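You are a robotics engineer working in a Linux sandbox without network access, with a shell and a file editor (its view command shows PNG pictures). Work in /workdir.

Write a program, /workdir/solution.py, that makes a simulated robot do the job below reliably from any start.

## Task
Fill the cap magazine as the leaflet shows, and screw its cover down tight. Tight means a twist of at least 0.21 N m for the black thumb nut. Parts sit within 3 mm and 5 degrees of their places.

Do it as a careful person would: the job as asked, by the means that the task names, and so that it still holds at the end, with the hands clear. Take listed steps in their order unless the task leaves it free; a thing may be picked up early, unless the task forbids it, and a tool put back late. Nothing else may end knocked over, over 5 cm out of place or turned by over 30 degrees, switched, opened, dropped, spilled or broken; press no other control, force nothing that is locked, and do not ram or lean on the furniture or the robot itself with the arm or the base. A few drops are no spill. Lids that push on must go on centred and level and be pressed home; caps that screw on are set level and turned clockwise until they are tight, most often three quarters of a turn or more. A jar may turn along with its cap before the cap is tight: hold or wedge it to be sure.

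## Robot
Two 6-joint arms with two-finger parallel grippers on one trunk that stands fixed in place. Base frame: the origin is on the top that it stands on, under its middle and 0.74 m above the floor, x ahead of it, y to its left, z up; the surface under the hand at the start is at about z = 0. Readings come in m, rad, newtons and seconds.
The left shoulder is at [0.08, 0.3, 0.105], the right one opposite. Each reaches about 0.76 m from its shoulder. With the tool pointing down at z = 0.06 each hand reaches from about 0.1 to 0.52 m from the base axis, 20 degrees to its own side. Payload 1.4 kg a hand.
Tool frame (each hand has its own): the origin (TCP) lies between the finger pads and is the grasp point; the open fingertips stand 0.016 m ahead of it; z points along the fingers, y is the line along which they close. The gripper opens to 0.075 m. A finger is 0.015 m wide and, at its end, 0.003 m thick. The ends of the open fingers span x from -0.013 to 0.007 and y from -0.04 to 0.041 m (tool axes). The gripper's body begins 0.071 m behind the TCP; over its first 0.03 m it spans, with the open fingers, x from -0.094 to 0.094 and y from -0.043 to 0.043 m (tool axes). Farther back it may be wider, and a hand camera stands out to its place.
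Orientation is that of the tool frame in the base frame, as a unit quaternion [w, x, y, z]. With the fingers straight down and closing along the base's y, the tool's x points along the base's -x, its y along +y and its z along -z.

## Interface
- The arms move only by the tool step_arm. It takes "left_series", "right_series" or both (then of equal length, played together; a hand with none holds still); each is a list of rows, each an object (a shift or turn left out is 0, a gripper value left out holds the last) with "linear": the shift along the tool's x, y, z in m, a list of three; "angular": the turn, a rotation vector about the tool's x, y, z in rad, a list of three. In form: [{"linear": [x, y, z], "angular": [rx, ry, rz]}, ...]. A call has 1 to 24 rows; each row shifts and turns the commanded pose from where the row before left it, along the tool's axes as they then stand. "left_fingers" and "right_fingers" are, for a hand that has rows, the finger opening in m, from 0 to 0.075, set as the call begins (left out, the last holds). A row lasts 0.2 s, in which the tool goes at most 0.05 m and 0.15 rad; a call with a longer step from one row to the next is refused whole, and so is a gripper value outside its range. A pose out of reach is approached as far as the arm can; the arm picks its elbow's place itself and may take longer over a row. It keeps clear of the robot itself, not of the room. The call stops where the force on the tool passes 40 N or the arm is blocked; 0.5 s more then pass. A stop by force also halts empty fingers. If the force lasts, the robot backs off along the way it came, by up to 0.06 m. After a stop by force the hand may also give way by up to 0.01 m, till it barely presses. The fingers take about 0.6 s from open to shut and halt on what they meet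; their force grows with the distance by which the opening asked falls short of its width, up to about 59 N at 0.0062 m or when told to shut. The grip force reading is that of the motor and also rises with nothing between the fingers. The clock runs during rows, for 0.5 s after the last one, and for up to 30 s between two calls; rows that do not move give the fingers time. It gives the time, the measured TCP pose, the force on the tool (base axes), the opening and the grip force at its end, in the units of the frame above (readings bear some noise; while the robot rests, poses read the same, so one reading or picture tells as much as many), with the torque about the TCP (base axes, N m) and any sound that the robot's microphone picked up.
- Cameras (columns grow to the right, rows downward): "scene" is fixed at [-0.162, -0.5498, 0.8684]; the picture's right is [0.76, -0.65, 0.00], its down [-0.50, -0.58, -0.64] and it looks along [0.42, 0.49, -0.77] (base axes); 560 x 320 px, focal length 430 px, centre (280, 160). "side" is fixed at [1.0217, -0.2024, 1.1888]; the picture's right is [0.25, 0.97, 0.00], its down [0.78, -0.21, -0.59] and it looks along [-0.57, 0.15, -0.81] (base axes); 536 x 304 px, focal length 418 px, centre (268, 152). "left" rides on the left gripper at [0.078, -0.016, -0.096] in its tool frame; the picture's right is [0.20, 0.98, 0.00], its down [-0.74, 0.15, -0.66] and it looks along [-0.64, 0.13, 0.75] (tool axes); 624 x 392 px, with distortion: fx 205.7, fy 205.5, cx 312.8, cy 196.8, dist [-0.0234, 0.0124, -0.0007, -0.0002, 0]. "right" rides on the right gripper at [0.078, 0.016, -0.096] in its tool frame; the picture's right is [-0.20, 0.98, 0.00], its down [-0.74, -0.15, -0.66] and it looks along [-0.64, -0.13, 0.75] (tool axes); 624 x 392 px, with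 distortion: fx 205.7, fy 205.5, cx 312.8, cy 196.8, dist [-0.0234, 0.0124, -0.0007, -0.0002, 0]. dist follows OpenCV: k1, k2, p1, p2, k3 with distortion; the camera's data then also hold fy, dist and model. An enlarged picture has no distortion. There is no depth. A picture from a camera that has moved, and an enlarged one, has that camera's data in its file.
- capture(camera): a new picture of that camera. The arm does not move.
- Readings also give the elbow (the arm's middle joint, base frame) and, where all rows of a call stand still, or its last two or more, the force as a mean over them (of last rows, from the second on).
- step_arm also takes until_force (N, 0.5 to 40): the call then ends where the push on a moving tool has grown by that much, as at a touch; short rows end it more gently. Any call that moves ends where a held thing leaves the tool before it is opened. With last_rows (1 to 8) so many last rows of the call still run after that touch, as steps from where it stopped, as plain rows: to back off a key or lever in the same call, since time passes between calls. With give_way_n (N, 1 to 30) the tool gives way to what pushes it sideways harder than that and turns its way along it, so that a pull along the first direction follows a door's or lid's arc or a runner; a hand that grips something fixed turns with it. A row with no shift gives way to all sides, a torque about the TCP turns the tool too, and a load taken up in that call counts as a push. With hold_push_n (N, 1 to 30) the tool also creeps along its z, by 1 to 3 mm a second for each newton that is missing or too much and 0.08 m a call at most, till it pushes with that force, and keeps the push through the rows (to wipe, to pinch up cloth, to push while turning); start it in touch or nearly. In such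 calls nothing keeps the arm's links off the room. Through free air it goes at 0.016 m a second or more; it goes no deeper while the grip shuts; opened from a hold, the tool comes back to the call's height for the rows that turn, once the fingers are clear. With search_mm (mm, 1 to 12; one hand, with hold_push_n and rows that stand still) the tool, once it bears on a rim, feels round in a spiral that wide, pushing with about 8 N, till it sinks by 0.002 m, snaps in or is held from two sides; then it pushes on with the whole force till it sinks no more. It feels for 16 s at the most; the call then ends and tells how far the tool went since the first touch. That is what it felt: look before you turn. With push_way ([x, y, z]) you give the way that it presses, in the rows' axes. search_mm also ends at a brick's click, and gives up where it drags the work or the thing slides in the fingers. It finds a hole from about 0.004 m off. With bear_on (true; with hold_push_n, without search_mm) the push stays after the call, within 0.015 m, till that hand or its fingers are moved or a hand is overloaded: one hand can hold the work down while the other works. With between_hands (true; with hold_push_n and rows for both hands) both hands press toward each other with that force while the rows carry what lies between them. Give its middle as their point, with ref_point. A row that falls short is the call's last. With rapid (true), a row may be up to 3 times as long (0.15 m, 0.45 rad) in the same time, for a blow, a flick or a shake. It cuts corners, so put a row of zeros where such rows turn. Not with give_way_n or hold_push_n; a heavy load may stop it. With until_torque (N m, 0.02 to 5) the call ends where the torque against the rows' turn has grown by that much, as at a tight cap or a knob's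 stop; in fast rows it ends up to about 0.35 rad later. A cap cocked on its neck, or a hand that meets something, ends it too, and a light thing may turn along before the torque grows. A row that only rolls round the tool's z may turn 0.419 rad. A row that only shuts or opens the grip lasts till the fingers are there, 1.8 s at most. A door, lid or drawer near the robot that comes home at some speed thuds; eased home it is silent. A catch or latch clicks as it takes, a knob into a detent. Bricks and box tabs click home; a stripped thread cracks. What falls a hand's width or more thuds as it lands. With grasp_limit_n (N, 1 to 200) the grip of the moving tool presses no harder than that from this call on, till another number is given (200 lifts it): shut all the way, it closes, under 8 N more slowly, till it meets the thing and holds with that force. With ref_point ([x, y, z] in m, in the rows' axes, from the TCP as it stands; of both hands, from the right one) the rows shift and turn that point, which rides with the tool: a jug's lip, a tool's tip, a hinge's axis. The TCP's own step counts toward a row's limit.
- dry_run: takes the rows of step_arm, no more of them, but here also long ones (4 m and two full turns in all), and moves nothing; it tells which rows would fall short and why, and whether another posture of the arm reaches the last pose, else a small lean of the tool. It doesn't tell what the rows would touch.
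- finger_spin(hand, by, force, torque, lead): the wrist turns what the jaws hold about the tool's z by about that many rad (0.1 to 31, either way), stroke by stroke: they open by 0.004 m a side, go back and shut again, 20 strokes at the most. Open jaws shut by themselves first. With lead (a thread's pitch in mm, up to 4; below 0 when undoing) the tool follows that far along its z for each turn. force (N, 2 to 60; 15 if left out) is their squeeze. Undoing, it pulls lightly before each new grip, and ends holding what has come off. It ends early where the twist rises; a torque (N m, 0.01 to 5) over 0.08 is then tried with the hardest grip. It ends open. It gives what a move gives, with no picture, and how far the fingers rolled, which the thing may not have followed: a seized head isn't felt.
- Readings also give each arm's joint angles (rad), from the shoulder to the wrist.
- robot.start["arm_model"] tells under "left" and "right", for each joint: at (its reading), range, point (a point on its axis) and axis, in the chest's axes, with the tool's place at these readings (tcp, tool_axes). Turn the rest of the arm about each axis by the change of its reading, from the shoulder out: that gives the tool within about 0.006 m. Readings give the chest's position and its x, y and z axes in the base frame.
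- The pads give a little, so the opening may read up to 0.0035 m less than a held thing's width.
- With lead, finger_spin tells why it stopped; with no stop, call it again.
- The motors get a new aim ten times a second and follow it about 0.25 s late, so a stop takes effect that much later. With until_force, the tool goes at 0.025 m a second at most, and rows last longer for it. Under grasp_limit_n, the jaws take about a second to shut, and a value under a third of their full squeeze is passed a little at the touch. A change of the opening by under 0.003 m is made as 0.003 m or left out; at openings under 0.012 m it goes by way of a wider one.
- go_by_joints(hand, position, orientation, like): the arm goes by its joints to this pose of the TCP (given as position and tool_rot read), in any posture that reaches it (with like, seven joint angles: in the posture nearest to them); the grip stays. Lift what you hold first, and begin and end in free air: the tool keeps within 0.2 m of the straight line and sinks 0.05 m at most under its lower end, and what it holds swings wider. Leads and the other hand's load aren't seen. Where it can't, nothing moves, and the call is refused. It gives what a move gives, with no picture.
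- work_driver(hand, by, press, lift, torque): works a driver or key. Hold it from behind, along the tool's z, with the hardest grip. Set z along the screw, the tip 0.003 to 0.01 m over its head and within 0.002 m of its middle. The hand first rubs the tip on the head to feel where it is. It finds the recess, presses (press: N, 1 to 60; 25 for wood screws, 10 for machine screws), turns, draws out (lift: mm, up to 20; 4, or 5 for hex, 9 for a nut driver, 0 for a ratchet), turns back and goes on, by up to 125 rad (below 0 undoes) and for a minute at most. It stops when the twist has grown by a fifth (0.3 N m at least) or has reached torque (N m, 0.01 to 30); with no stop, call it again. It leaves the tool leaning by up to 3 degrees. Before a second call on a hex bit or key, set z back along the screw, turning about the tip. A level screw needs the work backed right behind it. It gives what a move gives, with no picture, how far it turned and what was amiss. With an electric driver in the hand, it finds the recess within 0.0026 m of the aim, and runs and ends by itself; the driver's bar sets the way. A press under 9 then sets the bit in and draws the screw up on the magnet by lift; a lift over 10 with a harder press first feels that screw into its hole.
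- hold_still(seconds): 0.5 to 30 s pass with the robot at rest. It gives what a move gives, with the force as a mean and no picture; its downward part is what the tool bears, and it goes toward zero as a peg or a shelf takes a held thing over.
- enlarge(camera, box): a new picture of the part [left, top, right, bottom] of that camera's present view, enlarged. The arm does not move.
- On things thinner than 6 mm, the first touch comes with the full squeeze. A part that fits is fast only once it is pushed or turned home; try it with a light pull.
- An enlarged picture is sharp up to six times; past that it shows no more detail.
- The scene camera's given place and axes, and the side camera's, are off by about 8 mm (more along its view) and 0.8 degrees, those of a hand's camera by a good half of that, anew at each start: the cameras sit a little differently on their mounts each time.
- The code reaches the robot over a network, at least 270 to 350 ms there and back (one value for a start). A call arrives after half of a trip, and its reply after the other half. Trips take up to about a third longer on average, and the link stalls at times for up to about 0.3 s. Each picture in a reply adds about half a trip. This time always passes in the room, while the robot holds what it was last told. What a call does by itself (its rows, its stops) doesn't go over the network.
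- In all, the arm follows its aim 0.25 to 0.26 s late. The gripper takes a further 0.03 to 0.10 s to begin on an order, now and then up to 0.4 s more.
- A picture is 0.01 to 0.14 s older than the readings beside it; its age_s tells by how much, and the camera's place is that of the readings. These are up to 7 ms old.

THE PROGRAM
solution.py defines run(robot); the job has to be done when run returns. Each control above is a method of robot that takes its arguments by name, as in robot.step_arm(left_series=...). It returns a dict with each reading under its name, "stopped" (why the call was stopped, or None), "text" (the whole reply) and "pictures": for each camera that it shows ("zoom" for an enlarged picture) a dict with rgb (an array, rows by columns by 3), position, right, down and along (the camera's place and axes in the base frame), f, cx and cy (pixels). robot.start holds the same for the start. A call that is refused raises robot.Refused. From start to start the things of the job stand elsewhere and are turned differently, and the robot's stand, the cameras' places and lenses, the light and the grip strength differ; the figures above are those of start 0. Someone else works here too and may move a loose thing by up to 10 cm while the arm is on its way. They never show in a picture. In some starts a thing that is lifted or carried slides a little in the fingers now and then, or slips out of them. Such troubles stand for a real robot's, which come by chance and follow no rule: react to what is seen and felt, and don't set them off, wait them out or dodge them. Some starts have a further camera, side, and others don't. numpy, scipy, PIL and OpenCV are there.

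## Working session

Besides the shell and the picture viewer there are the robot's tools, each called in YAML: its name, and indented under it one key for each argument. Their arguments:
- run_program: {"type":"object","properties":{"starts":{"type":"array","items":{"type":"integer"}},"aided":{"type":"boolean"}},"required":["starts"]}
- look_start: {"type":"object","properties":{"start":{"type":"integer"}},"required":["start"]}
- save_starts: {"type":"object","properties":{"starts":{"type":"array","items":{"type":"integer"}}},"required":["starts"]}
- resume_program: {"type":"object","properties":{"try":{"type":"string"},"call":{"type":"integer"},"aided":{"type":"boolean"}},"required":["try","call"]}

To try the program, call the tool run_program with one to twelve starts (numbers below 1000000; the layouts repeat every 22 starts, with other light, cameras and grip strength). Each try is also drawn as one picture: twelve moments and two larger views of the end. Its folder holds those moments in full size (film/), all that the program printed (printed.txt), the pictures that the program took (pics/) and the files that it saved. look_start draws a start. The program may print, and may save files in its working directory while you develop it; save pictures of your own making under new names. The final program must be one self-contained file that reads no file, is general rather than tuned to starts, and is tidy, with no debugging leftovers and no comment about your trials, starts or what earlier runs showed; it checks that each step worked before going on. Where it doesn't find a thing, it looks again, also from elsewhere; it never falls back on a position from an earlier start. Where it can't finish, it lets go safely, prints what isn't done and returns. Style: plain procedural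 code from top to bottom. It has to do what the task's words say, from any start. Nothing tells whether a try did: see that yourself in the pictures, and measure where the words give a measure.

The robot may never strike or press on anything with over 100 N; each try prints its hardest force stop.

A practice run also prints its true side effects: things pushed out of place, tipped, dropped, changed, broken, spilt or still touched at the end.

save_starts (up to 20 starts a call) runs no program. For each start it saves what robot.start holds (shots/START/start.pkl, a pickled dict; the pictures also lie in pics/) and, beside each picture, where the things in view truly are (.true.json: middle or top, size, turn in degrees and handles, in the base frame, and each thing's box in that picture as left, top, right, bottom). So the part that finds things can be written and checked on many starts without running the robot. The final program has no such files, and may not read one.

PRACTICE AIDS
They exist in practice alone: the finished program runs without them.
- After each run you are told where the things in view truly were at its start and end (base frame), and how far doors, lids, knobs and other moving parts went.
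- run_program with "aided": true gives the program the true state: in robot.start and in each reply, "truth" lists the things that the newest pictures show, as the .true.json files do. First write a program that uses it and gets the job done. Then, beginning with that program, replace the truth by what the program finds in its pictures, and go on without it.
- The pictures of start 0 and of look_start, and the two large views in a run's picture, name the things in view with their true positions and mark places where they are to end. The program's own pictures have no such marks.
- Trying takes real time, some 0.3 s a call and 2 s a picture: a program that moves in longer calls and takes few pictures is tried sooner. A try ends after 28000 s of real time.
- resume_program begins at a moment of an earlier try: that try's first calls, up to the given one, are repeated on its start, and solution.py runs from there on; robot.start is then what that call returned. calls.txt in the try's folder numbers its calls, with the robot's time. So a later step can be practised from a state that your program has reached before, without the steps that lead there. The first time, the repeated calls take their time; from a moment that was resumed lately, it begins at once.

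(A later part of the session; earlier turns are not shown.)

```bash
cd /workdir && sed -n 800,1150p dev/main.py
```

```text
        on_it = norm(other.pose[:2, 3] - guess[:2, 3]) < RADIUS[kind] and other.holder is not None
        if on_it and kind not in SMALL and other.kind != kind:
            blank_thing(pic, other.kind, other.pose)
    on_table = kind in SMALL and guess[2, 3] < 0.01
    for magazine in of_kind(job, 'magazine') if on_table else []:
        blank(pic, hull('magazine', magazine.pose)[:32])
    model = model_of(job, kind, guess)
    pose, information, share = match(pic, model, guess, reach, turns)
    scant = on_table * max(1 - len(showing(pic, model, pose)[0]) / 90, 0)
    return (pic, pose, information) if share >= LEAST_SHARE[kind] + 0.3 * scant - lenience else None


def take_in(job, arm, thing, pic, pose, information):
    """Refine a thing's place and the calibration by a sighting. Returns the thing's pose as seen from here."""
    if thing.kind in OBLONG:
        pose = pose @ upright(0, 0, 0, np.pi * round((heading(thing.pose) - heading(pose)) / np.pi))
    add_sighting(job, pic, thing, pose, information)
    adjust(job)
    thing.spin = heading(pose)
    for part in job.things:
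        if part.holder is thing:
            part.pose = spun(thing) @ part.seat
    seen = true_camera(arm.hand, pic['q'], arm.error) @ inv(pic['pose']) @ pose
    level = thing.pose @ upright(0, 0, 0, 0 if thing.kind in OBLONG else heading(seen) - heading(thing.pose))
    play = play_of(pic, pose)
    return nudged(level, play @ np.linalg.solve(play + scatter_of(information), gap(level, seen)))


def spun(thing):
    return thing.pose if thing.kind in OBLONG else thing.pose @ upright(0, 0, 0, thing.spin - heading(thing.pose))


def blank_thing(pic, kind, pose):
    """The clear cover hides things only with its handle."""
    points = hull(kind, pose)
    blank(pic, points[32:] if kind == 'cover' else points)


def sight_load(job, arm):
    """Find how the load sits in the fingers. Returns False if it isn't there as it was taken."""
    load = arm.load
    pic = close_up(job, arm, middle_of(load.kind, tool_pose(arm) @ load.pose), 1.1 * max(RADIUS[load.kind], 0.013) + 0.004)
    pic['pose'] = camera_mount(arm.hand, arm.error[6:12])
    model, spread = MODELS[load.kind], [0.001, 0.0005, 0.0015, 0.015, 0.05, 0.02 if load.kind == 'cover' else 0.1]
    pose, _, share = best_fit(pic, model, [load.pose, slide(pic, model, [load.pose], 0.006)], spread, load.pose)
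    if share > LEAST_SHARE[load.kind] - 0.15:
        load.pose = pose
    return share > LEAST_SHARE[load.kind] - 0.15


# ---------------------------------------------------------------- finding the things

# Viewpoints: swing toward the arm's own side, distance from its base, height, roll and outward tilt.
FIRST_VIEWS = [(0.6, 0.25, 0.16, -0.6, 0.0), (0.0, 0.24, 0.16, 0.5, 0.1), (-0.2, 0.3, 0.15, -0.6, 0.0),
               (-0.6, 0.25, 0.16, -0.4, 0.0), (-1.0, 0.25, 0.16, 0.7, 0.1)]
ALL_VIEWS = [(-1.3, 0.2, 0.16, 0, 0), (-0.6, 0.17, 0.16, 0, 0), (0.05, 0.17, 0.16, 0, 0), (0.7, 0.17, 0.16, 0, 0),
             (1.3, 0.17, 0.16, 0, 0), (1.0, 0.37, 0.15, 0, 0.15), (0.5, 0.37, 0.15, 0, 0.15), (0.05, 0.37, 0.15, 0, 0.15),
             (-0.4, 0.37, 0.15, 0, 0.15), (-0.85, 0.37, 0.15, 0, 0.15)]
FINGER_LOOKS = [0.07, 0.05, 0.035, 0.02, 0.03]
CELL = 0.002
MAP_X, MAP_Y = np.arange(-0.1, 0.76, CELL), np.arange(-0.95, 0.95, CELL)
# How each kind shows from above: a blob's colour, height and radius, the ring that differs from it, the least contrast.
BLOBS = {'blue': ('blue', 0.02, 0.044, (0.058, 0.07), 0.5), 'green': ('green', 0.02, 0.044, (0.058, 0.07), 0.5),
         'cover': ('dark', 0.02, 0.008, (0.044, 0.052), 0.75), 'nut': ('dark', 0.013, 0.011, (0.023, 0.03), 0.55),
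         'dome': ('copper', 0.013, 0.007, (0.016, 0.022), 0.35), 'flat': ('grey', 0.022, 0.005, (0.013, 0.019), 0.3)}
TURNS = {'blue': np.arange(-5, 5) * np.pi / 25, 'green': np.arange(-5, 5) * np.pi / 25,
         'cover': np.arange(-7, 8) * 0.05, 'magazine': np.arange(-5, 6) * 0.04}
NEEDED = {'magazine': 1, 'blue': 1, 'green': 1, 'dome': 5, 'flat': 5, 'cover': 1, 'nut': 2}


def viewpoint(arm, view):
    swing, radius, height, roll, tilt = view
    s = SIDE[arm.hand]
    base = upright(*shoulder(arm.hand)[:2], 0, swing * s)
    return joints_for(arm.hand, base @ frame(about(1, -tilt) @ about(2, roll * s) @ DOWN, (radius, 0, height)))


def map_pixels(points):
    return (points[..., 1::-1] - (MAP_Y[0], MAP_X[0])) / CELL


def from_above(pic, image, z):
    """An image laid onto the map at a height, and where on the map it is seen steeply enough."""
    points = np.dstack([*np.meshgrid(MAP_X, MAP_Y, indexing='ij'), np.full((len(MAP_X), len(MAP_Y)), z)])
    pixels, depth = project(pic, points)
    eye = pic['pose'][:3, 3]
    steep = norm(points[..., :2] - eye[:2], axis=2) < 2.2 * (eye[2] - z)
    return sample(image, pixels), steep & (depth > 0.02) & (sample(pic['free'], pixels) > 0.99)


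def colours(job, pic):
    """Masks of the colours that matter, judged against the colour of the wooden top."""
    rgb = cv2.GaussianBlur(pic['rgb'].astype(np.float32), (0, 0), 0.6) + 8
    light = rgb.mean(2)
    red, yellow = np.log(rgb[..., 0] / rgb[..., 1]), np.log(rgb[..., 1] / rgb[..., 2])
    woody = (red > 0.12) & (red < 0.6) & (yellow > 0.12)
    if woody.mean() > 0.05:
        job.wood = [np.median(channel[woody]) for channel in (light, red, yellow)]
    wood_light, wood_red, wood_yellow = job.wood
    warmth = (red + yellow) / (wood_red + wood_yellow)
    masks = {'wood': (warmth > 0.4) & (red > 0.3 * wood_red) & (light > 0.4 * wood_light),
             'blue': (red + yellow < -0.35) & (yellow < -0.15), 'green': (red < -0.25) & (yellow > 0),
             'dark': (light < 0.62 * wood_light) & (np.abs(warmth) < 0.6), 'copper': red > wood_red + 0.17,
             'grey': np.clip(2.2 - 2.6 * np.abs(warmth), 0, 1), 'white': (light > wood_light) & (np.abs(warmth) < 0.45)}
    return {name: mask.astype(np.float32) for name, mask in masks.items()}


def ring_mean(image, inner, outer):
    steps = np.arange(-int(outer / CELL), int(outer / CELL) + 1) * CELL
    radius = np.hypot(*np.meshgrid(steps, steps))
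    kernel = ((radius >= inner) & (radius <= outer)).astype(np.float32)
    return cv2.filter2D(image.astype(np.float32), -1, kernel / kernel.sum())


def blobs(job, pic, masks, kind):
    """Places of the isolated blobs that may be things of a kind, the clearest first."""
    colour, z, radius, around, least = BLOBS[kind]
    mask, seen = from_above(pic, masks[colour], z)
    seen &= (MAP_Y > job.edges[0]) & (MAP_Y < job.edges[1])
    ring_seen = ring_mean(seen, *around)
    score = ring_mean(mask * seen, 0, radius) - ring_mean(mask * seen, *around) / np.maximum(ring_seen, 0.01)
    score = cv2.GaussianBlur(score * (ring_seen > 0.6), (0, 0), 0.8)
    places = []
    while score.max() > least and len(places) < 12:
        i, j = np.unravel_index(score.argmax(), score.shape)
        places.append(np.array([MAP_X[i], MAP_Y[j]]))
        cv2.circle(score, (int(j), int(i)), int(around[0] / CELL), 0, -1)
    return places


def on_ring(pic, mask, place, radius):
    points = ring(radius, 0.02, place)[:, :3]
    return sample(mask, project(pic, points)[0]) * in_view(pic, points)


def dropped_to(pose, eye, height):
    """A pose slid along the line of sight to a height."""
    return shifted(pose, (pose[:3, 3] - eye) * (height - pose[2, 3]) / (pose[2, 3] - eye[2]))


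def colour_fits(job, pic, kind, pose):
    body = carry(pose, np.vstack([ring(0.6 * RADIUS[kind], share * HEIGHT[kind], n=12)[:, :3] for share in (0.4, 0.55, 0.7)]))
    return sample(colours(job, pic)[BLOBS[kind][0]], project(pic, body)[0]).mean()


def known_near(job, kind, place):
    gate = 0.07 if NEEDED[kind] == 1 else 0.02
    return next((t for t in of_kind(job, kind) if norm(t.pose[:2, 3] - place[:2]) < gate), None)


def confirm(job, arm, kind, guess):
    """Check a suspected thing in an enlarged picture, and add it or refine the known one."""
    place, thing = guess[:3, 3], known_near(job, kind, guess[:3, 3])
    if thing is not None and sum(s.thing is thing and s.hand == arm.hand for s in job.sightings) > (1 if kind in SMALL else 3):
        return
    if thing is None and kind != 'magazine' and room_distance(job, place[None] + 0.015 * UP, clutter=False)[0] < 0.003:
        return
    if thing is None and sum(k == kind and norm(p - place) < 0.015 for k, p in job.dismissed) > 1:
        return
    found = inspect(job, arm, kind, guess, 0.012, TURNS.get(kind, (0.0,)))
    if found is None or (kind in SMALL and colour_fits(job, found[0], kind, found[1]) < 0.35):
        job.dismissed.append((kind, place))
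        return
    pose = dropped_to(found[1], found[0]['pose'][:3, 3], place[2])
    thing = known_near(job, kind, pose[:3, 3])
    if thing is None:
        thing = new_thing(kind, pose)
        job.things.append(thing)
    take_in(job, arm, thing, *found)


def suspects(job, pic, kinds, anywhere=False):
    """Kinds and rough poses, at the height of their blobs, of the things that a picture suggests."""
    masks = colours(job, pic)
    if anywhere:
        masks['grey'] *= 1 - masks['dark']
    places = {kind: blobs(job, pic, masks, kind) for kind in kinds if kind in BLOBS}
    for blue, green in product(places.get('blue', []), places.get('green', [])):
        middle = (blue + green) / 2
        if 'magazine' in kinds and abs(norm(blue - green) - 0.124) < 0.025 and on_ring(pic, masks['wood'], middle, 0.035).mean() < 0.2:
            yield 'magazine', upright(*middle, 0.02, np.arctan2(*(blue - green) * (-1, 1)))
    for kind, found in places.items():
        for place in found:
            bar = np.fft.fft(on_ring(pic, masks['dark'], place, 0.022))[-2] / 48
            on_wood = on_ring(pic, masks['wood'], place, RADIUS[kind] + 0.014).mean() > (0.55 if kind in SMALL else 0.4)
            if abs(bar) > 0.12 if kind == 'cover' else on_wood or anywhere:
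                yield kind, upright(*place, BLOBS[kind][1], np.angle(bar) / 2)


def scan(job, arm, kinds):
    """Take an overview picture from here and confirm the things of these kinds that it suggests."""
    pic = picture(job, arm)
    job.overviews.append(pic)
    for kind, blob in suspects(job, pic, kinds):
        camera = true_camera(arm.hand, pic['q'], arm.error)
        blob = dropped_to(camera @ inv(pic['pose']) @ blob, camera[:3, 3], DECK if kind == 'magazine' else blob[2, 3])
        confirm(job, arm, kind, upright(*blob[:2, 3], DECK * (kind == 'magazine'), heading(blob)))


def chart(job):
    """Lay all overview pictures onto the map, and find where the table ends. Returns what is seen, wood and white."""
    counts = np.zeros((3, len(MAP_X), len(MAP_Y)), np.float32)
    for pic in job.overviews:
        arm = next(a for a in job.arms if a.hand == pic['hand'])
        pic = dict(pic, pose=true_camera(arm.hand, pic['q'], arm.error), free=pic['free'].copy())
        for thing in job.things:
            if thing.kind != 'leaflet' and project(pic, thing.pose[:3, 3])[1] > min(RADIUS[thing.kind], 0.08):
                body = hull(thing.kind, thing.pose, 0.003)
                blank(pic, np.vstack([body, body * (1, 1, 0)]))
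        masks = colours(job, pic)
        laid, seen = from_above(pic, np.dstack([masks['wood'], masks['white']]), 0)
        counts += np.array([seen, laid[..., 0] * seen, laid[..., 1] * seen])
    seen, wood, white = counts[0] > 0, *(counts[1:] / np.maximum(counts[0], 1))
    top = cv2.blur((np.sum(wood[MAP_X < 0.6], 0) / (np.sum(seen[MAP_X < 0.6], 0) + 15))[None], (9, 1))[0] > 0.2
    job.edges = [np.max(MAP_Y[~top & (MAP_Y < -0.36)], initial=MAP_Y[0]), np.min(MAP_Y[~top & (MAP_Y > 0.36)], initial=MAP_Y[-1])]
    return seen, wood, white


def chart_obstacles(job):
    """Find the leaflet's foot as a long border from wood to white, and take all else that is no wood as low clutter."""
    seen, wood, white = chart(job)
    across, along = np.meshgrid(np.arange(-40, 41) * CELL, np.arange(-115, 116) * CELL, indexing='ij')
    best, foot = 0.3, None
    for yaw in np.arange(-0.3, 0.3, 0.02):
        x, y = np.cos(yaw) * across + np.sin(yaw) * along, np.cos(yaw) * along - np.sin(yaw) * across
        kernel = np.clip(x / CELL, -1, 1) * (np.abs(x) < 0.012) * (np.abs(y) < 0.21)
        score = cv2.filter2D(white - wood, -1, kernel / np.abs(kernel).sum())
        i, j = np.unravel_index(score.argmax(), score.shape)
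        if score[i, j] > best:
            best, foot = score[i, j], upright(MAP_X[i], MAP_Y[j], 0, yaw)
    if foot is not None:
        job.things = [t for t in job.things if t.kind != 'leaflet'] + [new_thing('leaflet', foot)]
    clutter = cv2.morphologyEx((seen & (wood < 0.3)).astype(np.uint8), cv2.MORPH_OPEN, np.ones((3, 3)))
    job.clutter = cv2.distanceTransform(1 - clutter, cv2.DIST_L2, 5) * CELL


def park(job, arm):
    """Swing the arm out of the other's way, as far as there is room."""
    for swing in (1.2, 0.8, 0.5, 0.25, 0.0):
        goal = viewpoint(arm, (swing, 0.19, 0.16, 0, 0))
        if stretch(arm.q, goal) < 0.03 or (clearance(job, arm, goal)[0] > 0.02 and travel(job, arm, goal)):
            return


def make_way(job, arm):
    park(job, without(job.arms, arm)[0])


def go_to_view(job, arm, view, opening=0.0):
    goal = viewpoint(arm, view)
    make_way(job, arm)
    return clearance(job, arm, goal)[0] > 0.015 and travel(job, arm, goal, opening)


def look_from(job, arm, view, kinds):
    openings = FINGER_LOOKS[sum(s.thing is None and s.hand == arm.hand for s in job.sightings):]
    if go_to_view(job, arm, view, *openings[:1]):
        if openings:
            sight_fingers(job, arm)
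        scan(job, arm, kinds)


def varied_views(job, amount):
    return ALL_VIEWS + amount * job.random.uniform(-1, 1, (len(ALL_VIEWS), 5)) * (0.1, 0.02, 0, 0.5, 0.05)


def lacking(job, kind):
    return len(of_kind(job, kind)) < NEEDED[kind]


def survey(job):
    """Find everything; while something is lacking, look again from other places."""
    for arm, view in product(job.arms, FIRST_VIEWS):
        look_from(job, arm, view, ('magazine', 'blue', 'green', 'cover'))
    chart_obstacles(job)
    for attempt in range(3):
        job.dismissed = []
        for arm, view in product(job.arms, varied_views(job, attempt)):
            look_from(job, arm, view, NEEDED)
        chart_obstacles(job)
        if not any(lacking(job, kind) for kind in NEEDED):
            return


# ---------------------------------------------------------------- things that were moved or have fallen

def lowest(kind, pose):
    return hull(kind, pose, 0)[:, 2].min()


def toppled(thing):
    return thing.kind in SMALL and lean(thing.pose) > 0.3


def about_middle(kind, R, middle):
    return frame(R, middle) @ frame(p=-HEIGHT[kind] / 2 * UP)


def tumbles(kind, yaw):
    """Groups of rotations that a fallen thing may have."""
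    around = np.arange(16) * np.pi / 8
    if kind in SMALL:
        leans = (0.6, np.pi / 2, 2.2) if kind in CAPS else (np.pi / 2,)
        return np.concatenate([about(1, [0, np.pi])] + [about(2, around) @ about(1, a) for a in leans])[:, None]
    leans = [turn(a * about(2, around[::2])[:, 0]) for a in (0.2, 0.45)]
    return np.concatenate([[np.eye(3)], *leans])[:, None] @ about(2, yaw + TURNS[kind][::2])


def shrunk(pic, by):
    images = {key: cv2.resize(pic[key], None, fx=1 / by, fy=1 / by, interpolation=cv2.INTER_AREA) for key in ('rgb', 'free')}
    return dict(images, pose=pic['pose'], **{key: pic[key] / by for key in ('f', 'cx', 'cy')})


def merit(pic, kind, guess, pose, share):
    """How good a fit is, by the edges that match, by how likely a thing is to lie so, and by its agreement with the guess."""
    low = lowest(kind, pose)
    unsteady = abs(np.sin(2 * lean(pose))) * (kind in SMALL and low < 0.02)
    likely = np.interp(low, (-0.02, -0.006, 0.06, 0.08), (0.5, 1, 1, 0.5)) * (1 - 0.3 * unsteady)
    return share * len(showing(pic, MODELS[kind], pose)[0]) ** 0.25 * likely * (1.05 if pose[:3, 2] @ guess[:3, 2] > 0.95 else 1)


def match_fallen(pic, kind, guess):
    """Fit a thing that may be turned any way and lie at any height on the line of sight. Returns its pose and share."""
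    eye, model, spread = pic['pose'][:3, 3], MODELS[kind], [0.02] * 3 + [0.3] * 3
    middles = np.array([dropped_to(frame(p=middle_of(kind, guess)), eye, z)[:3, 3] for z in (0.01, 0.03, 0.052)])
    size, reach = (16, 0.008) if kind in SMALL else (80, 0.025)
    small = shrunk(pic, max(1, pic['f'] * RADIUS[kind] / norm(middles[0] - eye) / size))
    groups = [about_middle(kind, R[:, None], middles).reshape(-1, 4, 4) for R in tumbles(kind, heading(guess))]
    rough = [fit(small, model, slide(small, model, poses, reach), spread)[::2] for poses in [[guess], *groups]]
    rough = rough[:2] + sorted(rough[2:], key=lambda result: -merit(small, kind, guess, *result))[:7]
    flips = [np.eye(4), frame(about(0, np.pi), HEIGHT[kind] * UP)][:1 + (kind in SMALL)]
    starts = [slide(pic, model, [guess], reach)] + [fit(small, model, pose @ flip, spread)[0] for pose, _ in rough for flip in flips]
    return max((fit(pic, model, start, spread)[::2] for start in starts), key=lambda result: merit(pic, kind, guess, *result))


def at_rest(job, kind, pose, eye, ignore):
    """Where a thing nearly stands or lies on bare wood, make it do so exactly."""
    off = wrap(lean(pose), np.pi / 2)
    level = about_middle(kind, turn(-off * unit(np.cross(UP, pose[:3, 2]))) @ pose[:3, :3], middle_of(kind, pose))
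    level = dropped_to(level, eye, level[2, 3] - lowest(kind, level))
    bare = room_distance(job, middle_of(kind, level)[None] * (1, 1, 0), ignore)[0] > 0
    return level if bare and abs(off) < (0.35 if kind in SMALL else 0.05) and lowest(kind, pose) < 0.014 else pose


def outline_share(pic, kind, pose):
    """How much of the length of a convex thing's outline shows as an edge."""
    corners = cv2.convexHull(project(pic, carry(pose, MODELS[kind][:, :3]))[0].astype(np.float32))[:, 0]
    corners = np.vstack([corners, corners[:1]])
    length = np.r_[0, np.cumsum(norm(np.diff(corners, axis=0), axis=1))]
    pixels = np.stack([np.interp(np.arange(60) * length[-1] / 60, length, column) for column in corners.T], 1)
    offsets, strength = nearest_edges(pic, pixels, unit(np.roll(pixels, 1, 0) - np.roll(pixels, -1, 0))[:, ::-1] * (1, -1), 3)
```

```bash
cd /workdir && sed -n 1150,1480p dev/main.py
```

```text
    offsets, strength = nearest_edges(pic, pixels, unit(np.roll(pixels, 1, 0) - np.roll(pixels, -1, 0))[:, ::-1] * (1, -1), 3)
    free = sample(pic['free'], pixels) > 0.99
    return np.sum(free & (np.abs(offsets) < 2) & (strength > 0.04)) / max(free.sum(), 30)


def inspect_fallen(job, arm, kind, guess, ignore=()):
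    """Look closely for a thing that may lie any way. Off the bare wood, brackets and corners can pass for small parts."""
    pic = close_up(job, arm, middle_of(kind, guess), 1.1 * max(RADIUS[kind], 0.013) + 0.015)
    if pic is None:
        return None
    pose, share = match_fallen(pic, kind, guess)
    resting = at_rest(job, kind, pose, pic['pose'][:3, 3], ignore)
    if kind in SMALL and (colour_fits(job, pic, kind, pose) < 0.35 or outline_share(pic, kind, pose) < (0.75 if resting is pose else 0.6)):
        return None
    return resting if share > LEAST_SHARE[kind] + 0.05 * (kind != 'cover') else None


def lying_thing(kind, pose):
    """A thing at any pose; unless it stands on the table, it is of no use to the calibration."""
    thing = new_thing(kind, pose)
    if lean(pose) > 0.001 or abs(pose[2, 3]) > 0.001:
        thing.pose, thing.fallen = pose, True
    return thing


def times_missed(job, kind, pose):
    return sum(t.kind == kind and norm(middle_of(kind, t.pose) - middle_of(kind, pose)) < 0.012 for t in job.missed)


def seek(job, arm, kind, place):
    """Take an overview picture from here, and check the blobs nearest to a place until a lost thing is found."""
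    pic = picture(job, arm)
    eye, known = pic['pose'][:3, 3], [middle_of(t.kind, t.pose) for t in job.things if t.kind in (kind, *SMALL)]
    guesses = [about_middle(kind, blob[:3, :3], dropped_to(blob, eye, HEIGHT[kind] / 2)[:3, 3])
               for _, blob in suspects(job, pic, [kind], True)]
    for guess in sorted(guesses, key=lambda guess: norm(guess[:2, 3] - place[:2]))[:8]:
        if kind in SMALL and any(norm(np.cross(middle - eye, unit(middle_of(kind, guess) - eye))) < 0.009 for middle in known):
            continue
        pose = inspect_fallen(job, arm, kind, guess)
        if pose is None or times_missed(job, kind, pose) > 1 or any(norm(middle_of(kind, pose) - other) < 0.012 for other in known):
            continue
        job.things.append(lying_thing(kind, pose))
        return


def find_again(job, kind, place):
    """Look for a lost thing, first around the place where it was and then all over the table."""
    arms = sorted(job.arms, key=lambda arm: norm(place - shoulder(arm.hand)))
    x, y, _ = place - shoulder(arms[0].hand)
    swing, radius = np.arctan2(y, x) * SIDE[arms[0].hand], np.hypot(x, y)
    near = [(arms[0], (swing + aside, np.clip(radius - back, 0.17, 0.37), 0.15, roll, 0.15 * (radius > 0.4)))
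            for aside, back, roll in ((0, 0.08, 0.4), (0.2, 0.02, -0.6), (-0.2, 0.12, 0), (0, -0.1, 0.9), (0.2, 0, 1.7), (-0.2, 0, -1.7))]
    for arm, view in near + [look for amount in (0, 2) for look in product(arms, varied_views(job, amount))]:
        if not lacking(job, kind):
            return
        if go_to_view(job, arm, view):
            seek(job, arm, kind, place)


# ---------------------------------------------------------------- choosing grips

# Height of the fingertips above a thing's foot when it is gripped, and its width there.
GRIPS = {'blue': (0.018, 0.024), 'green': (0.018, 0.024), 'dome': (0.01, 0.016), 'flat': (0.012, 0.016),
         'nut': (0.005, 0.029), 'cover': (0.009, 0.015)}
# Ways to grip, the most worthy first: how far the hand leans, and how far it keeps back from a wall beside the thing.
TILTS = np.radians([0, 8, -8, 16, -16, 23, -23, 29, -29, 36, -36, 44, -44])
STYLES = sorted(((1 - 0.9 * abs(tilt)) * (1 - 200 * back), tilt, back) for tilt in TILTS for back in (0, 0.003))[::-1]
TIPPING = np.radians(np.arange(-40, 41, 4))
YAWS = np.arange(36) * np.pi / 18
HOVER = 0.035
TAKING, LEAVING = 0.016, 0.008
# How far above its seat a thing first meets what it goes onto, and how far above it the seat is first looked at.
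ENTRY = {'blue': STUD_TOP, 'green': STUD_TOP, 'dome': POCKET_DEPTH, 'flat': POCKET_DEPTH,
         'cover': STUD_TOP - HUB_TOP, 'nut': STUD_TOP - HUB_TOP - PLATE}
RISE = {'blue': 0.061, 'green': 0.061, 'dome': 0.035, 'flat': 0.035, 'cover': 0.035, 'nut': 0.025}
DRUM_FOR = {'dome': 'blue', 'flat': 'green'}


def fingertips(place, yaw, tilt):
    """The tool pose that has the fingertips at a place, closing level and leaning about that line."""
    return frame(about(2, yaw) @ about(1, -tilt) @ DOWN, place) @ frame(p=(0, 0, -0.0155))


def grip_of(kind, tilt, back=0.0):
    """The tool's pose in the frame of the thing that it holds."""
    return fingertips((back, 0, GRIPS[kind][0] + 0.006 * np.sin(abs(tilt))), 0, tilt)


def width_in(kind, pose):
    """The width between the pads of a thing at a pose in the tool's frame; a lying one may be held end to end."""
    return HEIGHT[kind] if abs(pose[1, 2]) > 0.7 else GRIPS[kind][1]


def clamped(kind, pose):
    """A pose in the tool's frame after the shutting pads have centred the thing and turned it square to them."""
    square = unit(pose[:3, 2] * ((0, 1, 0) if abs(pose[1, 2]) > 0.7 else (1, 0, 1)))
    return about_middle(kind, turn(np.cross(pose[:3, 2], square)) @ pose[:3, :3], middle_of(kind, pose) * (1, 0, 1))


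def spins(pose, yaws):
    return pose @ frame(about(2, yaws))


def comfort(job, arm, tools, rise, opening, ignore):
    """How well, up to 1, the arm can come down by rise to each tool pose; below 0 where it can't."""
    Q = readings_for(arm, np.array([tools, shifted(tools, rise * UP)]))
    spare = np.nan_to_num(np.minimum(Q - LOW, HIGH - Q).min((0, 2)), nan=-1.0)
    score = np.minimum(spare - 0.05, 0.4) / 0.4
    able = score > 0
    if able.any():
        both = Q[:, able].reshape(-1, 6)
        room = np.minimum((clearance(job, arm, both, opening, None, [*ignore, *job.arms]) - 0.001) / 0.005,
                          np.interp(guard_gap(arm.hand, both, opening), (-0.016, -0.005, 0.024), (0, 0.04, 1)))
        score[able] = np.minimum(score[able], room.reshape(2, -1).min(0)) * (1 - 0.1 * np.sum(Q[0, able, 4:] ** 2, 1))
    for tool in arm.balked:
        score *= np.clip(norm(gap(tool, tools) * (1, 1, 1, 0.1, 0.1, 0.1), axis=1) / 0.04, 0.3, 1)
    return score * (1 - job.variety * job.random.random(len(score)))


def leaving_comfort(job, arm, kind, tools, ignore):
    return comfort(job, arm, shifted(tools, 0.005 * UP), RISE[kind] - 0.005, GRIPS[kind][1] + LEAVING, ignore)


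def best_plan(job, thing, goals):
    """The best way to take a thing to one of the goals with one grip, or None."""
    kind, width = thing.kind, GRIPS[thing.kind][1]
    best, turning = SimpleNamespace(score=0.0, arm=None), kind == 'nut' and goals[0][2, 3] > DECK
    for (worth, tilt, back), arm in product(STYLES, job.arms):
        if worth < best.score or (back and (turning or kind not in SMALL)) or (turning and abs(tilt) > TILTS[1]):
            continue
        grips = spins(np.eye(4), YAWS[::18] if kind == 'cover' else YAWS) @ grip_of(kind, tilt, back)
        taking = comfort(job, arm, spun(thing) @ grips, HOVER, width + TAKING, [thing])
        grips, taking = grips[taking > 0], taking[taking > 0]
        for goal in goals if len(grips) else []:
            if kind in SMALL:
                grips, taking = grips[[taking.argmax()]], taking[[taking.argmax()]]
                ends = spins(goal, YAWS)
            else:
                ends = goal[None]
            leaving = leaving_comfort(job, arm, kind, ends @ grips, [thing])
            scores = np.where(leaving > 0, worth * np.sqrt(np.abs(taking * leaving)), 0)
            if turning:
                scores *= np.clip(np.sum(leaving > 0) / 9 - 1, 0, 1)
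            k = scores.argmax()
            if scores[k] > best.score:
                best = SimpleNamespace(score=scores[k], thing=thing, arm=arm, grip=grips[k % len(grips)], goal=ends[k % len(ends)])
    return best if best.arm is not None else None


def free_spots(job, kind, near, ignore=()):
    """Poses on the table with room for a thing and the fingers, the nearest first."""
    places = np.array(list(product(np.arange(0.14, 0.5, 0.03), np.arange(-0.6, 0.61, 0.03), [0.0])))
    places = places[room_distance(job, places + 0.004 * UP, ignore) > min(RADIUS[kind], 0.05) + 0.025]
    return frame(p=places[np.argsort(norm(places - near, axis=1))])


def relay_plan(job, thing, goals):
    """A plan that takes a thing to a free spot from where it can be taken to one of the goals, or None."""
    best, worth = None, 0.0
    for spot in free_spots(job, thing.kind, (goals[0][:3, 3] + thing.pose[:3, 3]) / 2)[:90:3]:
        there = best_plan(job, thing, [spins(spot, heading(spun(thing)))])
        onward = there and best_plan(job, new_thing(thing.kind, there.goal), goals)
        if onward and min(there.score, onward.score) > worth:
            best, worth = there, min(there.score, onward.score)
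        if worth > 0.4:
            break
    return best


def parking(job, arm, kind, grip, spots, ignore=()):
    """The score and the pose of the best way to leave a thing on one of the spots; a small one may also lie down."""
    poses = fingertips((0, 0, 0), 0, TIPPING) @ inv(grip)
    leans = np.array([lean(pose) for pose in poses])
    worths = np.maximum(1 - leans / 0.45, 0.1 * (1 - np.abs(leans - np.pi / 2) / 0.4) * (kind in SMALL)) * (1 - 0.1 * np.abs(TIPPING))
    best, goal = 0.0, None
    for k in np.argsort(-worths)[:5]:
        if worths[k] < best:
            break
        ends = (spots[:, None] @ spins(np.eye(4), YAWS) @ shifted(poses[k], -lowest(kind, poses[k]) * UP)).reshape(-1, 4, 4)
        scores = worths[k] * np.maximum(comfort(job, arm, ends @ grip, HOVER, width_in(kind, inv(grip)) + LEAVING, ignore), 0)
        if leans[k] > 1:
            # A lying thing is best taken again well away from the arm's base, with its top pointing toward it.
            out = ends[:, :2, 3] - shoulder(arm.hand)[:2]
            scores *= np.interp(np.sum(unit(out) * ends[:, :2, 2], 1), (-0.7, 0.3), (1, 0.05))
            scores *= np.interp(norm(out, axis=1), (0.2, 0.28), (0.2, 1))
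        scores *= room_distance(job, carry(ends, thing_balls(kind)[:, :3]), ignore).min(1) > 0.008
        if scores.max() > best:
            best, goal = scores.max(), ends[scores.argmax()]
    return best, goal


def tipping_plan(job, thing, back=0.0, depth=0.005):
    """A plan that takes a toppled part so that it can be put down upright, or else lying more handily, or None."""
    kind, (x, y, z) = thing.kind, thing.pose[:3, 2]
    place = carry(thing.pose, [(0, 0, 0.0095 if kind == 'nut' else 0.0115)])[0]
    place[2] = max(place[2] - depth, lowest(kind, thing.pose) + 0.003)
    spots, best = free_spots(job, kind, place, [thing])[:48:10], None
    for arm, tilt, way in product(job.arms, TIPPING[::2], (0, np.pi / 2)):
        skews = YAWS if z < -0.97 else YAWS[[0, 18, 2, 16, 20, 34]]
        tools = spins(frame(p=place), np.arctan2(y, x) + way + skews) @ fingertips((back, 0, 0.006 * np.sin(abs(tilt))), 0, tilt)
        taking = comfort(job, arm, tools, HOVER, width_in(kind, inv(tools[0]) @ thing.pose) + TAKING, [thing])
        taking *= (1 - np.abs(np.sin(2 * skews)) * (z > -0.97)) * (1 - 0.4 * way)
        for k in [k for k in np.argsort(-taking)[:2] if taking[k] > 0]:
            score = parking(job, arm, kind, inv(clamped(kind, inv(tools[k]) @ thing.pose)), spots, [thing])[0] * taking[k] ** 0.5
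            if score > (best.score if best else 0):
                best = SimpleNamespace(score=score, thing=thing, arm=arm, grip=inv(thing.pose) @ tools[k], goal=None)
    return best


# ---------------------------------------------------------------- picking and placing

def hover_at(job, arm, tool, rise, opening=None):
    """Bring the tool over a pose. Where that fails, later plans shun the pose."""
    arrived = travel(job, arm, readings_for(arm, shifted(tool, rise * UP)), opening)
    if not arrived:
        arm.balked.append(tool)
    return arrived


def distance_from(arm, M):
    return norm(gap(tool_pose(arm), M) * (1, 1, 0.6, 0.1, 0.1, 0.1))


def settle(job, arm, M, tolerance=0.001):
    """Go to a pose, and correct what the soft joints leave over. Returns whether the tool is nearly there."""
    for _ in range(4):
        if distance_from(arm, M) < tolerance or not shift_to(job, arm, M):
            break
    return distance_from(arm, M) < tolerance + 0.003


def forget(job, thing):
    job.things = without(job.things, thing)


def sight_part(job, arm, thing, reach):
    """Look at a thing from close by. Returns its pose as seen from here, or None."""
    if thing.fallen:
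        pose = inspect_fallen(job, arm, thing.kind, thing.pose, [thing])
        if pose is not None:
            thing.pose, thing.spin = pose, heading(pose)
        return pose
    found = inspect(job, arm, thing.kind, spun(thing), reach, (0.0,) if thing.kind in SMALL else np.arange(-2, 3) * 0.05)
    return found and take_in(job, arm, thing, *found)


def shifted_like(kind, planned, seen):
    """The planned pose of a thing moved to where it is seen, and turned with it if it is long and lies level."""
    long = 1 if kind == 'cover' else 2
    a, b = complex(*planned[:2, long]), complex(*seen[:2, long])
    return about_middle(kind, about(2, np.angle(b / a) if abs(a) > 0.5 else 0) @ planned[:3, :3], middle_of(kind, seen))


def give_up(job, thing):
    """Drop what is known of a thing, so that it is looked for afresh."""
    job.missed.append(thing)
    forget(job, thing)


def grasp(job, plan):
    """Come down on a thing as planned, looking twice, and shut the fingers. Returns whether it got that far."""
    arm, thing, kind = plan.arm, plan.thing, plan.thing.kind
    pose = planned = spun(thing)
    make_way(job, arm)
    if not hover_at(job, arm, planned @ plan.grip, HOVER, width_in(kind, inv(plan.grip)) + TAKING):
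        return False
    for reach, rise in ((0.012, 0.02), (0.005, 0.0)):
        seen = sight_part(job, arm, thing, reach)
        # A thing that was missed here before and then found again from elsewhere is merely hidden from this side.
        if seen is None and thing.loose and rise > 0 and not times_missed(job, kind, planned):
            give_up(job, thing)
            return False
        if seen is not None and seen[:3, 2] @ planned[:3, 2] < 0.9:
            return False
        pose = pose if seen is None else shifted_like(kind, planned, seen)
        if not settle(job, arm, shifted(pose @ plan.grip, rise * UP)) and rise == 0:
            arm.balked.append(pose @ plan.grip)
            shift_to(job, arm, shifted(tool_pose(arm), HOVER * UP))
            return False
    set_fingers(job, arm, 0.0)
    if arm.opening < 0.004 and seen is None:
        job.missed.append(thing)
    arm.load = SimpleNamespace(kind=kind, pose=clamped(kind, inv(tool_pose(arm)) @ pose), origin=upright(*pose[:2, 3], 0, heading(pose)))
    return True


def pick(job, plan):
    """Take a thing up as planned. Returns whether the hand holds it."""
    if not grasp(job, plan):
        return False
    arm = plan.arm
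    forget(job, plan.thing)
    shift_to(job, arm, shifted(tool_pose(arm), HOVER * UP))
    return abs(arm.opening - width_in(arm.load.kind, arm.load.pose)) < 0.004 and sight_load(job, arm)


def ease_off(job, arm):
    """Take the push off what the hand bears on."""
    start = tool_pose(arm)[2, 3]
    for _ in range(8):
        if job.reply[arm.hand + '_force'][2] < 3 or tool_pose(arm)[2, 3] > start + 0.002:
            break
        send(job, arm, [shifted(arm.aim, 0.003 * UP)])


def load_pose(arm):
    return tool_pose(arm) @ arm.load.pose


def sight_holder(job, arm, holder, near, reach):
    """Look at the magazine or at a drum on it, around a point. Returns its pose as seen from here, or None."""
    turns = np.arange(-3, 4) * 0.08 if holder.kind in SPINDLE_Y else (0.0,)
    found = inspect(job, arm, holder.kind, spun(holder), reach, turns, near, 0.1 * (holder.kind == 'magazine'))
    return found and take_in(job, arm, holder, *found)


def line_up(job, arm, holder, seat):
    """Bring the load over its seat, which is given in the holder's frame. Returns the seat's pose, or None."""
    kind, goal = arm.load.kind, spun(holder) @ seat
    if not hover_at(job, arm, goal @ inv(arm.load.pose), RISE[kind]):
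        return None
    for reach in (0.01, 0.004):
        near = None if kind in (*CAPS, 'cover') else (carry(holder.pose, [(*seat[:2, 3], 0.02)])[0], 0.052)
        pose = sight_holder(job, arm, holder, near, reach)
        if not sight_load(job, arm):
            return None
        goal = goal if pose is None else pose @ seat
        settle(job, arm, shifted(goal, (ENTRY[kind] + 0.004) * UP) @ inv(arm.load.pose))
    return goal
```

```bash
cd /workdir && sed -n 1480,1795p dev/main.py
```

```text
def push_home(job, arm, goal):
    """Lower the load into its seat, keeping it centred until it enters. Returns whether it went home."""
    entry, inside = ENTRY[arm.load.kind], 0.006 if arm.load.kind in CAPS else 0.0035
    for _ in range(16):
        off = gap(goal, load_pose(arm))[:3]
        above = off[2] > entry + 0.0025
        step = 0.003 if above else np.clip(off[2] + 0.003, 0.005, 0.008)
        aside = off[:2] * (off[2] > entry - 0.001)
        shift_to(job, arm, shifted(tool_pose(arm), (*-aside, -step)), 0.004)
        height = load_pose(arm)[2, 3] - goal[2, 3]
        if height < -0.002 or (off[2] - height < 0.3 * step and not above):
            return height < inside
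    return False


def let_go(job, arm):
    ease_off(job, arm)
    set_fingers(job, arm, width_in(arm.load.kind, arm.load.pose) + LEAVING)
    arm.load = None
    settle(job, arm, shifted(tool_pose(arm), HOVER * UP), 0.004)


def seats_for(job, kind):
    """What a kind goes onto, and the free seats in that holder's frame."""
    magazine = of_kind(job, 'magazine')[0]
    if kind in SPINDLE_Y:
        return magazine, spins(upright(0, SPINDLE_Y[kind], 0, np.pi), np.arange(5) * 2 * np.pi / 5)
    if kind == 'cover':
        return magazine, spins(upright(0, 0, HUB_TOP), [0, np.pi])
    if kind == 'nut':
        holder, places = magazine, np.array([(0, y, HUB_TOP + PLATE) for y in SPINDLE_Y.values()])
    else:
        holder, places = of_kind(job, DRUM_FOR[kind], False)[0], POCKETS + (DRUM_TOP - POCKET_DEPTH) * UP
    taken = [thing.seat[:3, 3] for thing in of_kind(job, kind, False)]
    return holder, frame(p=[place for place in places if all(norm(place - other) > 0.01 for other in taken)])


def seen_in_seat(job, arm, part):
    kind = part.kind
    pose = sight_holder(job, arm, part.holder, None, 0.005)
    goal = (spun(part.holder) if pose is None else pose) @ part.seat
    found = inspect(job, arm, kind, goal, 0.006, (0.0,) if kind in SMALL else np.arange(-2, 3) * 0.05)
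    if found is None or norm(np.cross(found[1][:3, 3] - goal[:3, 3], unit(goal[:3, 3] - found[0]['pose'][:3, 3]))) > 0.002:
        return False
    if kind in SPINDLE_Y:
        part.holder = None
        take_in(job, arm, part, *found)
    return True


def check_seated(job, arm, kind, holder, seat):
    """See, if need be from several sides, that a part which was let go sits in its seat, and count it as placed if so."""
    part = new_thing(kind, spun(holder) @ seat)
    part.loose, part.holder, part.seat = False, holder, seat
    job.things.append(part)
    others = shifted(spins(part.pose, [0.5, -0.5, 1.1, -1.1]) @ inv(part.pose) @ tool_pose(arm), 0.01 * UP)
    if seen_in_seat(job, arm, part) or any(hover_at(job, arm, tool, 0) and seen_in_seat(job, arm, part) for tool in others):
        return True
    forget(job, part)
    return False


# ---------------------------------------------------------------- screwing

LEAD = 0.00125 / (2 * np.pi)
TWIST_WANTED, TWIST_ENOUGH = 0.33, 0.24


def stroke(job, arm, nut, grip):
    """The clockwise turns of a nut, a row apart, through which the arm can take it with one grip."""
    yaws = -np.arange(47) * 2 * np.pi / 47
    able = comfort(job, arm, spins(nut, yaws) @ grip, 0.012, GRIPS['nut'][1] + TAKING, []) > 0.03
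    runs = [np.argmin(np.roll(able, -k)) for k in range(47)]
    return yaws[np.argmax(runs)] + yaws[max(max(runs) - 25, 0) // 2:][:min(max(runs), 25)]


def helix(nut, yaws):
    return shifted(spins(nut, yaws), np.outer(LEAD * (yaws - yaws[0]), UP))


def follow(job, arm, tools, **options):
    """Move as along the tool poses, the first of which stands for the present one."""
    path = tool_at(arm.hand, readings_for(arm, tools))
    offset = gap(path[0], arm.aim)
    return send(job, arm, [nudged(M, offset) for M in path[1:]], **options)


def twist(job, arm):
    return job.reply[arm.hand + '_wrist_torque'][2]


def catch_thread(job, arm, goal):
    """Press the nut onto its stud and turn it. Returns whether it then withstands a light pull."""
    grip = inv(arm.load.pose)
    yaws = stroke(job, arm, goal, grip)
    settle(job, arm, shifted(spins(goal, yaws[0]), (ENTRY['nut'] + 0.004) * UP) @ grip)
    shift_to(job, arm, shifted(spins(goal, yaws[0]), (ENTRY['nut'] - 0.0045) * UP) @ grip)
    follow(job, arm, helix(shifted(goal, ENTRY['nut'] * UP), yaws) @ grip, until_torque=0.3)
    aim, height = arm.aim, tool_pose(arm)[2, 3]
    send(job, arm, line(aim, shifted(aim, 0.016 * UP), 0.005))
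    caught = tool_pose(arm)[2, 3] < height + 0.004
    if caught:
        send(job, arm, line(arm.aim, shifted(aim, 0.004 * UP)))
    return caught


def regrip(job, arm, nut, grip, yaws):
    """Open the fingers, turn back to the start of the stroke and grip again."""
    set_fingers(job, arm, GRIPS['nut'][1] + 0.014)
    tools = spins(nut, yaws) @ grip
    back = tools[np.argmin(norm(gap(tool_pose(arm), tools), axis=1))::-1]
    follow(job, arm, back)
    settle(job, arm, tools[0])
    set_fingers(job, arm, 0.0)


def wind_up(job, arm, nut, grip, start, idle):
    """Turn the seated nut on slowly. Returns the most twist that it bore, beyond that of idle turning."""
    most = 0.0
    for k in range(10):
        follow(job, arm, spins(nut, start - 0.045 * (k + np.array([0, 0.33, 0.67, 1, 1, 1]))) @ grip)
        most = max(most, twist(job, arm) - idle)
        if most > TWIST_WANTED:
            break
    follow(job, arm, spins(nut, start - 0.045 * (k + np.array([1, 0.5, 0]))) @ grip)
    return most


def screw_down(job, arm, goal):
    """Turn a nut that has caught its thread, stroke by stroke. Returns whether it got tight."""
    grips = [grip_of('nut', tilt) for tilt in TILTS[:3]]
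    grip = max(grips, key=lambda g: len(stroke(job, arm, goal, g)) + 30 * lean(g))
    yaws = stroke(job, arm, goal, grip)
    height, idle, borne, seated = ENTRY['nut'] - 0.0016, [], [], False
    for _ in range(30):
        nut = shifted(goal, max(height, 0) * UP)
        regrip(job, arm, nut, grip, yaws)
        if seated:
            borne.append(wind_up(job, arm, nut, grip, yaws[0], np.median(idle or [0.1])))
            if borne[-1] > TWIST_WANTED or np.sum(np.array(borne) > TWIST_ENOUGH) > 2:
                return True
            regrip(job, arm, nut, grip, yaws)
        seated = not follow(job, arm, helix(nut, yaws) @ grip, until_torque=0.3)
        if not seated:
            idle.append(twist(job, arm))
            seated = idle[-1] > np.median(idle) + 0.12
        height -= LEAD * (yaws[0] - yaws[-1])
    return max(borne, default=0) > TWIST_ENOUGH


# ---------------------------------------------------------------- the job

NAMES = {'blue': 'blue drum', 'green': 'green drum', 'dome': 'domed cap', 'flat': 'flat cap', 'cover': 'cover', 'nut': 'thumb nut'}
FEELING = np.vstack([np.zeros((2, 3)), ring(0.0013, 0, n=6)[[3, 0, 2, 5, 4, 1], :3]])


def new_job(robot):
    arms = [SimpleNamespace(hand=hand, error=ERROR_MEAN, load=None, balked=[], lens=robot.start['pictures'][hand]) for hand in SIDE]
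    job = SimpleNamespace(robot=robot, arms=arms, things=[], sightings=[], clutter=None, random=np.random.default_rng(0),
                          overviews=[], dismissed=[], missed=[], wood=[125, 0.28, 0.42], variety=0.0, slack_nuts=0)
    note(job, robot.start)
    for arm in arms:
        arm.aim = tool_at(arm.hand, arm.q)
        pic = dict(arm.lens, hand=arm.hand, q=arm.q, pose=true_camera(arm.hand, arm.q, arm.error))
        blank_hand(pic, tool_pose(arm), arm.opening)
        job.overviews.append(pic)
    chart(job)
    return job


def place(job, arm, holder, seat):
    """Put the load into a seat and let go; if it bears on the rim, try again a little aside. Returns whether it sits there."""
    kind = arm.load.kind
    for aside in FEELING:
        if kind == 'nut':
            seat = spins(seat, stroke(job, arm, spun(holder) @ seat, inv(arm.load.pose))[0])
        elif kind in CAPS:
            seat = spins(seat, YAWS[leaving_comfort(job, arm, kind, spins(spun(holder) @ seat, YAWS) @ inv(arm.load.pose), []).argmax()])
        goal = line_up(job, arm, holder, shifted(seat, aside))
        if goal is None:
            break
        if catch_thread(job, arm, goal) if kind == 'nut' else push_home(job, arm, goal):
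            if kind == 'nut' and not screw_down(job, arm, goal):
                job.slack_nuts += 1
            let_go(job, arm)
            return check_seated(job, arm, kind, holder, seat)
        shift_to(job, arm, shifted(goal, RISE[kind] * UP) @ inv(arm.load.pose))
    return False


def askew(job, drum):
    return wrap(drum.spin - heading(of_kind(job, 'magazine')[0].pose) - np.pi, 2 * np.pi / 5)


def true_up(job, drum):
    """Turn a drum on its spindle until a pocket faces the front, as on the leaflet."""
    for _ in range(3):
        plan = abs(askew(job, drum)) > 0.035 and best_plan(job, drum, [spun(drum)])
        if plan and grasp(job, plan):
            settle(job, plan.arm, spins(load_pose(plan.arm), -askew(job, drum)) @ inv(plan.arm.load.pose))
            let_go(job, plan.arm)
            sight_holder(job, plan.arm, drum, None, 0.005)


def set_down(job, arm, spot):
    """Leave the load on the table."""
    kind = arm.load.kind
    if hover_at(job, arm, spot @ inv(arm.load.pose), HOVER):
        if sight_load(job, arm):
            settle(job, arm, shifted(spot, 0.008 * UP) @ inv(arm.load.pose))
        push_home(job, arm, spot)
        if lean(spot) < 0.05:
            job.things.append(new_thing(kind, upright(*load_pose(arm)[:2, 3], 0, heading(load_pose(arm)))))
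        let_go(job, arm)


def empty_hand(job, arm):
    """Put aside whatever the hand still holds, if need be where it came from."""
    for k in range(0, 96, 12):
        if arm.load is None or arm.opening < 0.009:
            arm.load = None
            return
        spots = np.concatenate([free_spots(job, arm.load.kind, tool_pose(arm)[:3, 3])[k:k + 48:5], [arm.load.origin]])
        spot = parking(job, arm, arm.load.kind, inv(arm.load.pose), spots)[1]
        set_down(job, arm, arm.load.origin if spot is None else spot)


def next_plan(job, kind, goals):
    """A plan for a loose part, a fallen or hard one first, and whether it leads straight to a goal."""
    loose = of_kind(job, kind, True)
    for parts in ([part for part in loose if part.fallen], [part for part in loose if not part.fallen]):
        plans = list(filter(None, (best_plan(job, part, goals) for part in parts if not toppled(part))))
        if plans:
            plan = min(plans, key=lambda plan: plan.score)
            relay = plan.score < 0.15 and relay_plan(job, plan.thing, goals)
            return (relay, False) if relay and relay.score > 2 * plan.score else (plan, True)
        for part in parts:
            if toppled(part):
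                plan = tipping_plan(job, part) or tipping_plan(job, part, 0, 0.002) or tipping_plan(job, part, 0.003, 0.002)
            else:
                plan = relay_plan(job, part, goals)
            if plan:
                return plan, False
    return None, False


def fell_home(job, kind, holder, seats):
    """Whether a part that slipped from the fingers has dropped right into a seat."""
    near, tilted = (0.015, 0.6) if kind in CAPS else (0.007, 0.15)
    for part, seat in product(of_kind(job, kind, True), seats):
        goal = spun(holder) @ seat
        if kind != 'nut' and norm(middle_of(kind, goal) - middle_of(kind, part.pose)) < near and lean(part.pose) < tilted:
            forget(job, part)
            arm = min(job.arms, key=lambda arm: norm(tool_pose(arm)[:3, 3] - part.pose[:3, 3]))
            if check_seated(job, arm, kind, holder, spins(seat, wrap(gap(goal, part.pose)[5], 2 * np.pi / 5) * (kind in SPINDLE_Y))):
                return True
            job.things.append(part)
    return False


def fit_part(job, kind):
    """Put one more part of a kind in its place; after a mishap look for it again and try another way."""
    holder, seats = seats_for(job, kind)
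    last_place = holder.pose[:3, 3]
    for attempt in range(16):
        job.variety = min(0.15 * attempt, 0.6)
        if attempt or not of_kind(job, kind, True):
            find_again(job, kind, last_place)
        if not of_kind(job, kind, True):
            return False
        if fell_home(job, kind, holder, seats):
            return True
        plan, direct = next_plan(job, kind, spun(holder) @ seats)
        if plan is None:
            for part in of_kind(job, kind, True):
                give_up(job, part)
                last_place = part.pose[:3, 3]
            continue
        arm = plan.arm
        if pick(job, plan):
            if direct and place(job, arm, holder, inv(spun(holder)) @ plan.goal):
                return True
            if not direct and plan.goal is not None:
                set_down(job, arm, plan.goal)
        empty_hand(job, arm)
        last_place = tool_pose(arm)[:3, 3]
        if arm.load is not None:
            return False
    return False


def run(robot):
    job = new_job(robot)
    to_do = ['blue', 'green'] + ['dome'] * 5 + ['flat'] * 5 + ['cover'] + ['nut'] * 2
    try:
        survey(job)
        while to_do and of_kind(job, 'magazine') and fit_part(job, to_do[0]):
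            kind = to_do.pop(0)
            if kind in (*SPINDLE_Y, *CAPS):
                true_up(job, of_kind(job, DRUM_FOR.get(kind, kind), False)[0])
    except robot.Refused as refusal:
        print('The robot refused a call:', refusal)
    for arm in job.arms:
        empty_hand(job, arm)
        park(job, arm)
    if to_do:
        print('Not done, still to be put in place:', ', '.join(NAMES[kind] for kind in to_do))
    if job.slack_nuts:
        print('Not done:', job.slack_nuts, 'thumb nut(s) did not get tight.')
    if not to_do and not job.slack_nuts:
        print('The magazine is filled and its cover is screwed down tight.')
```

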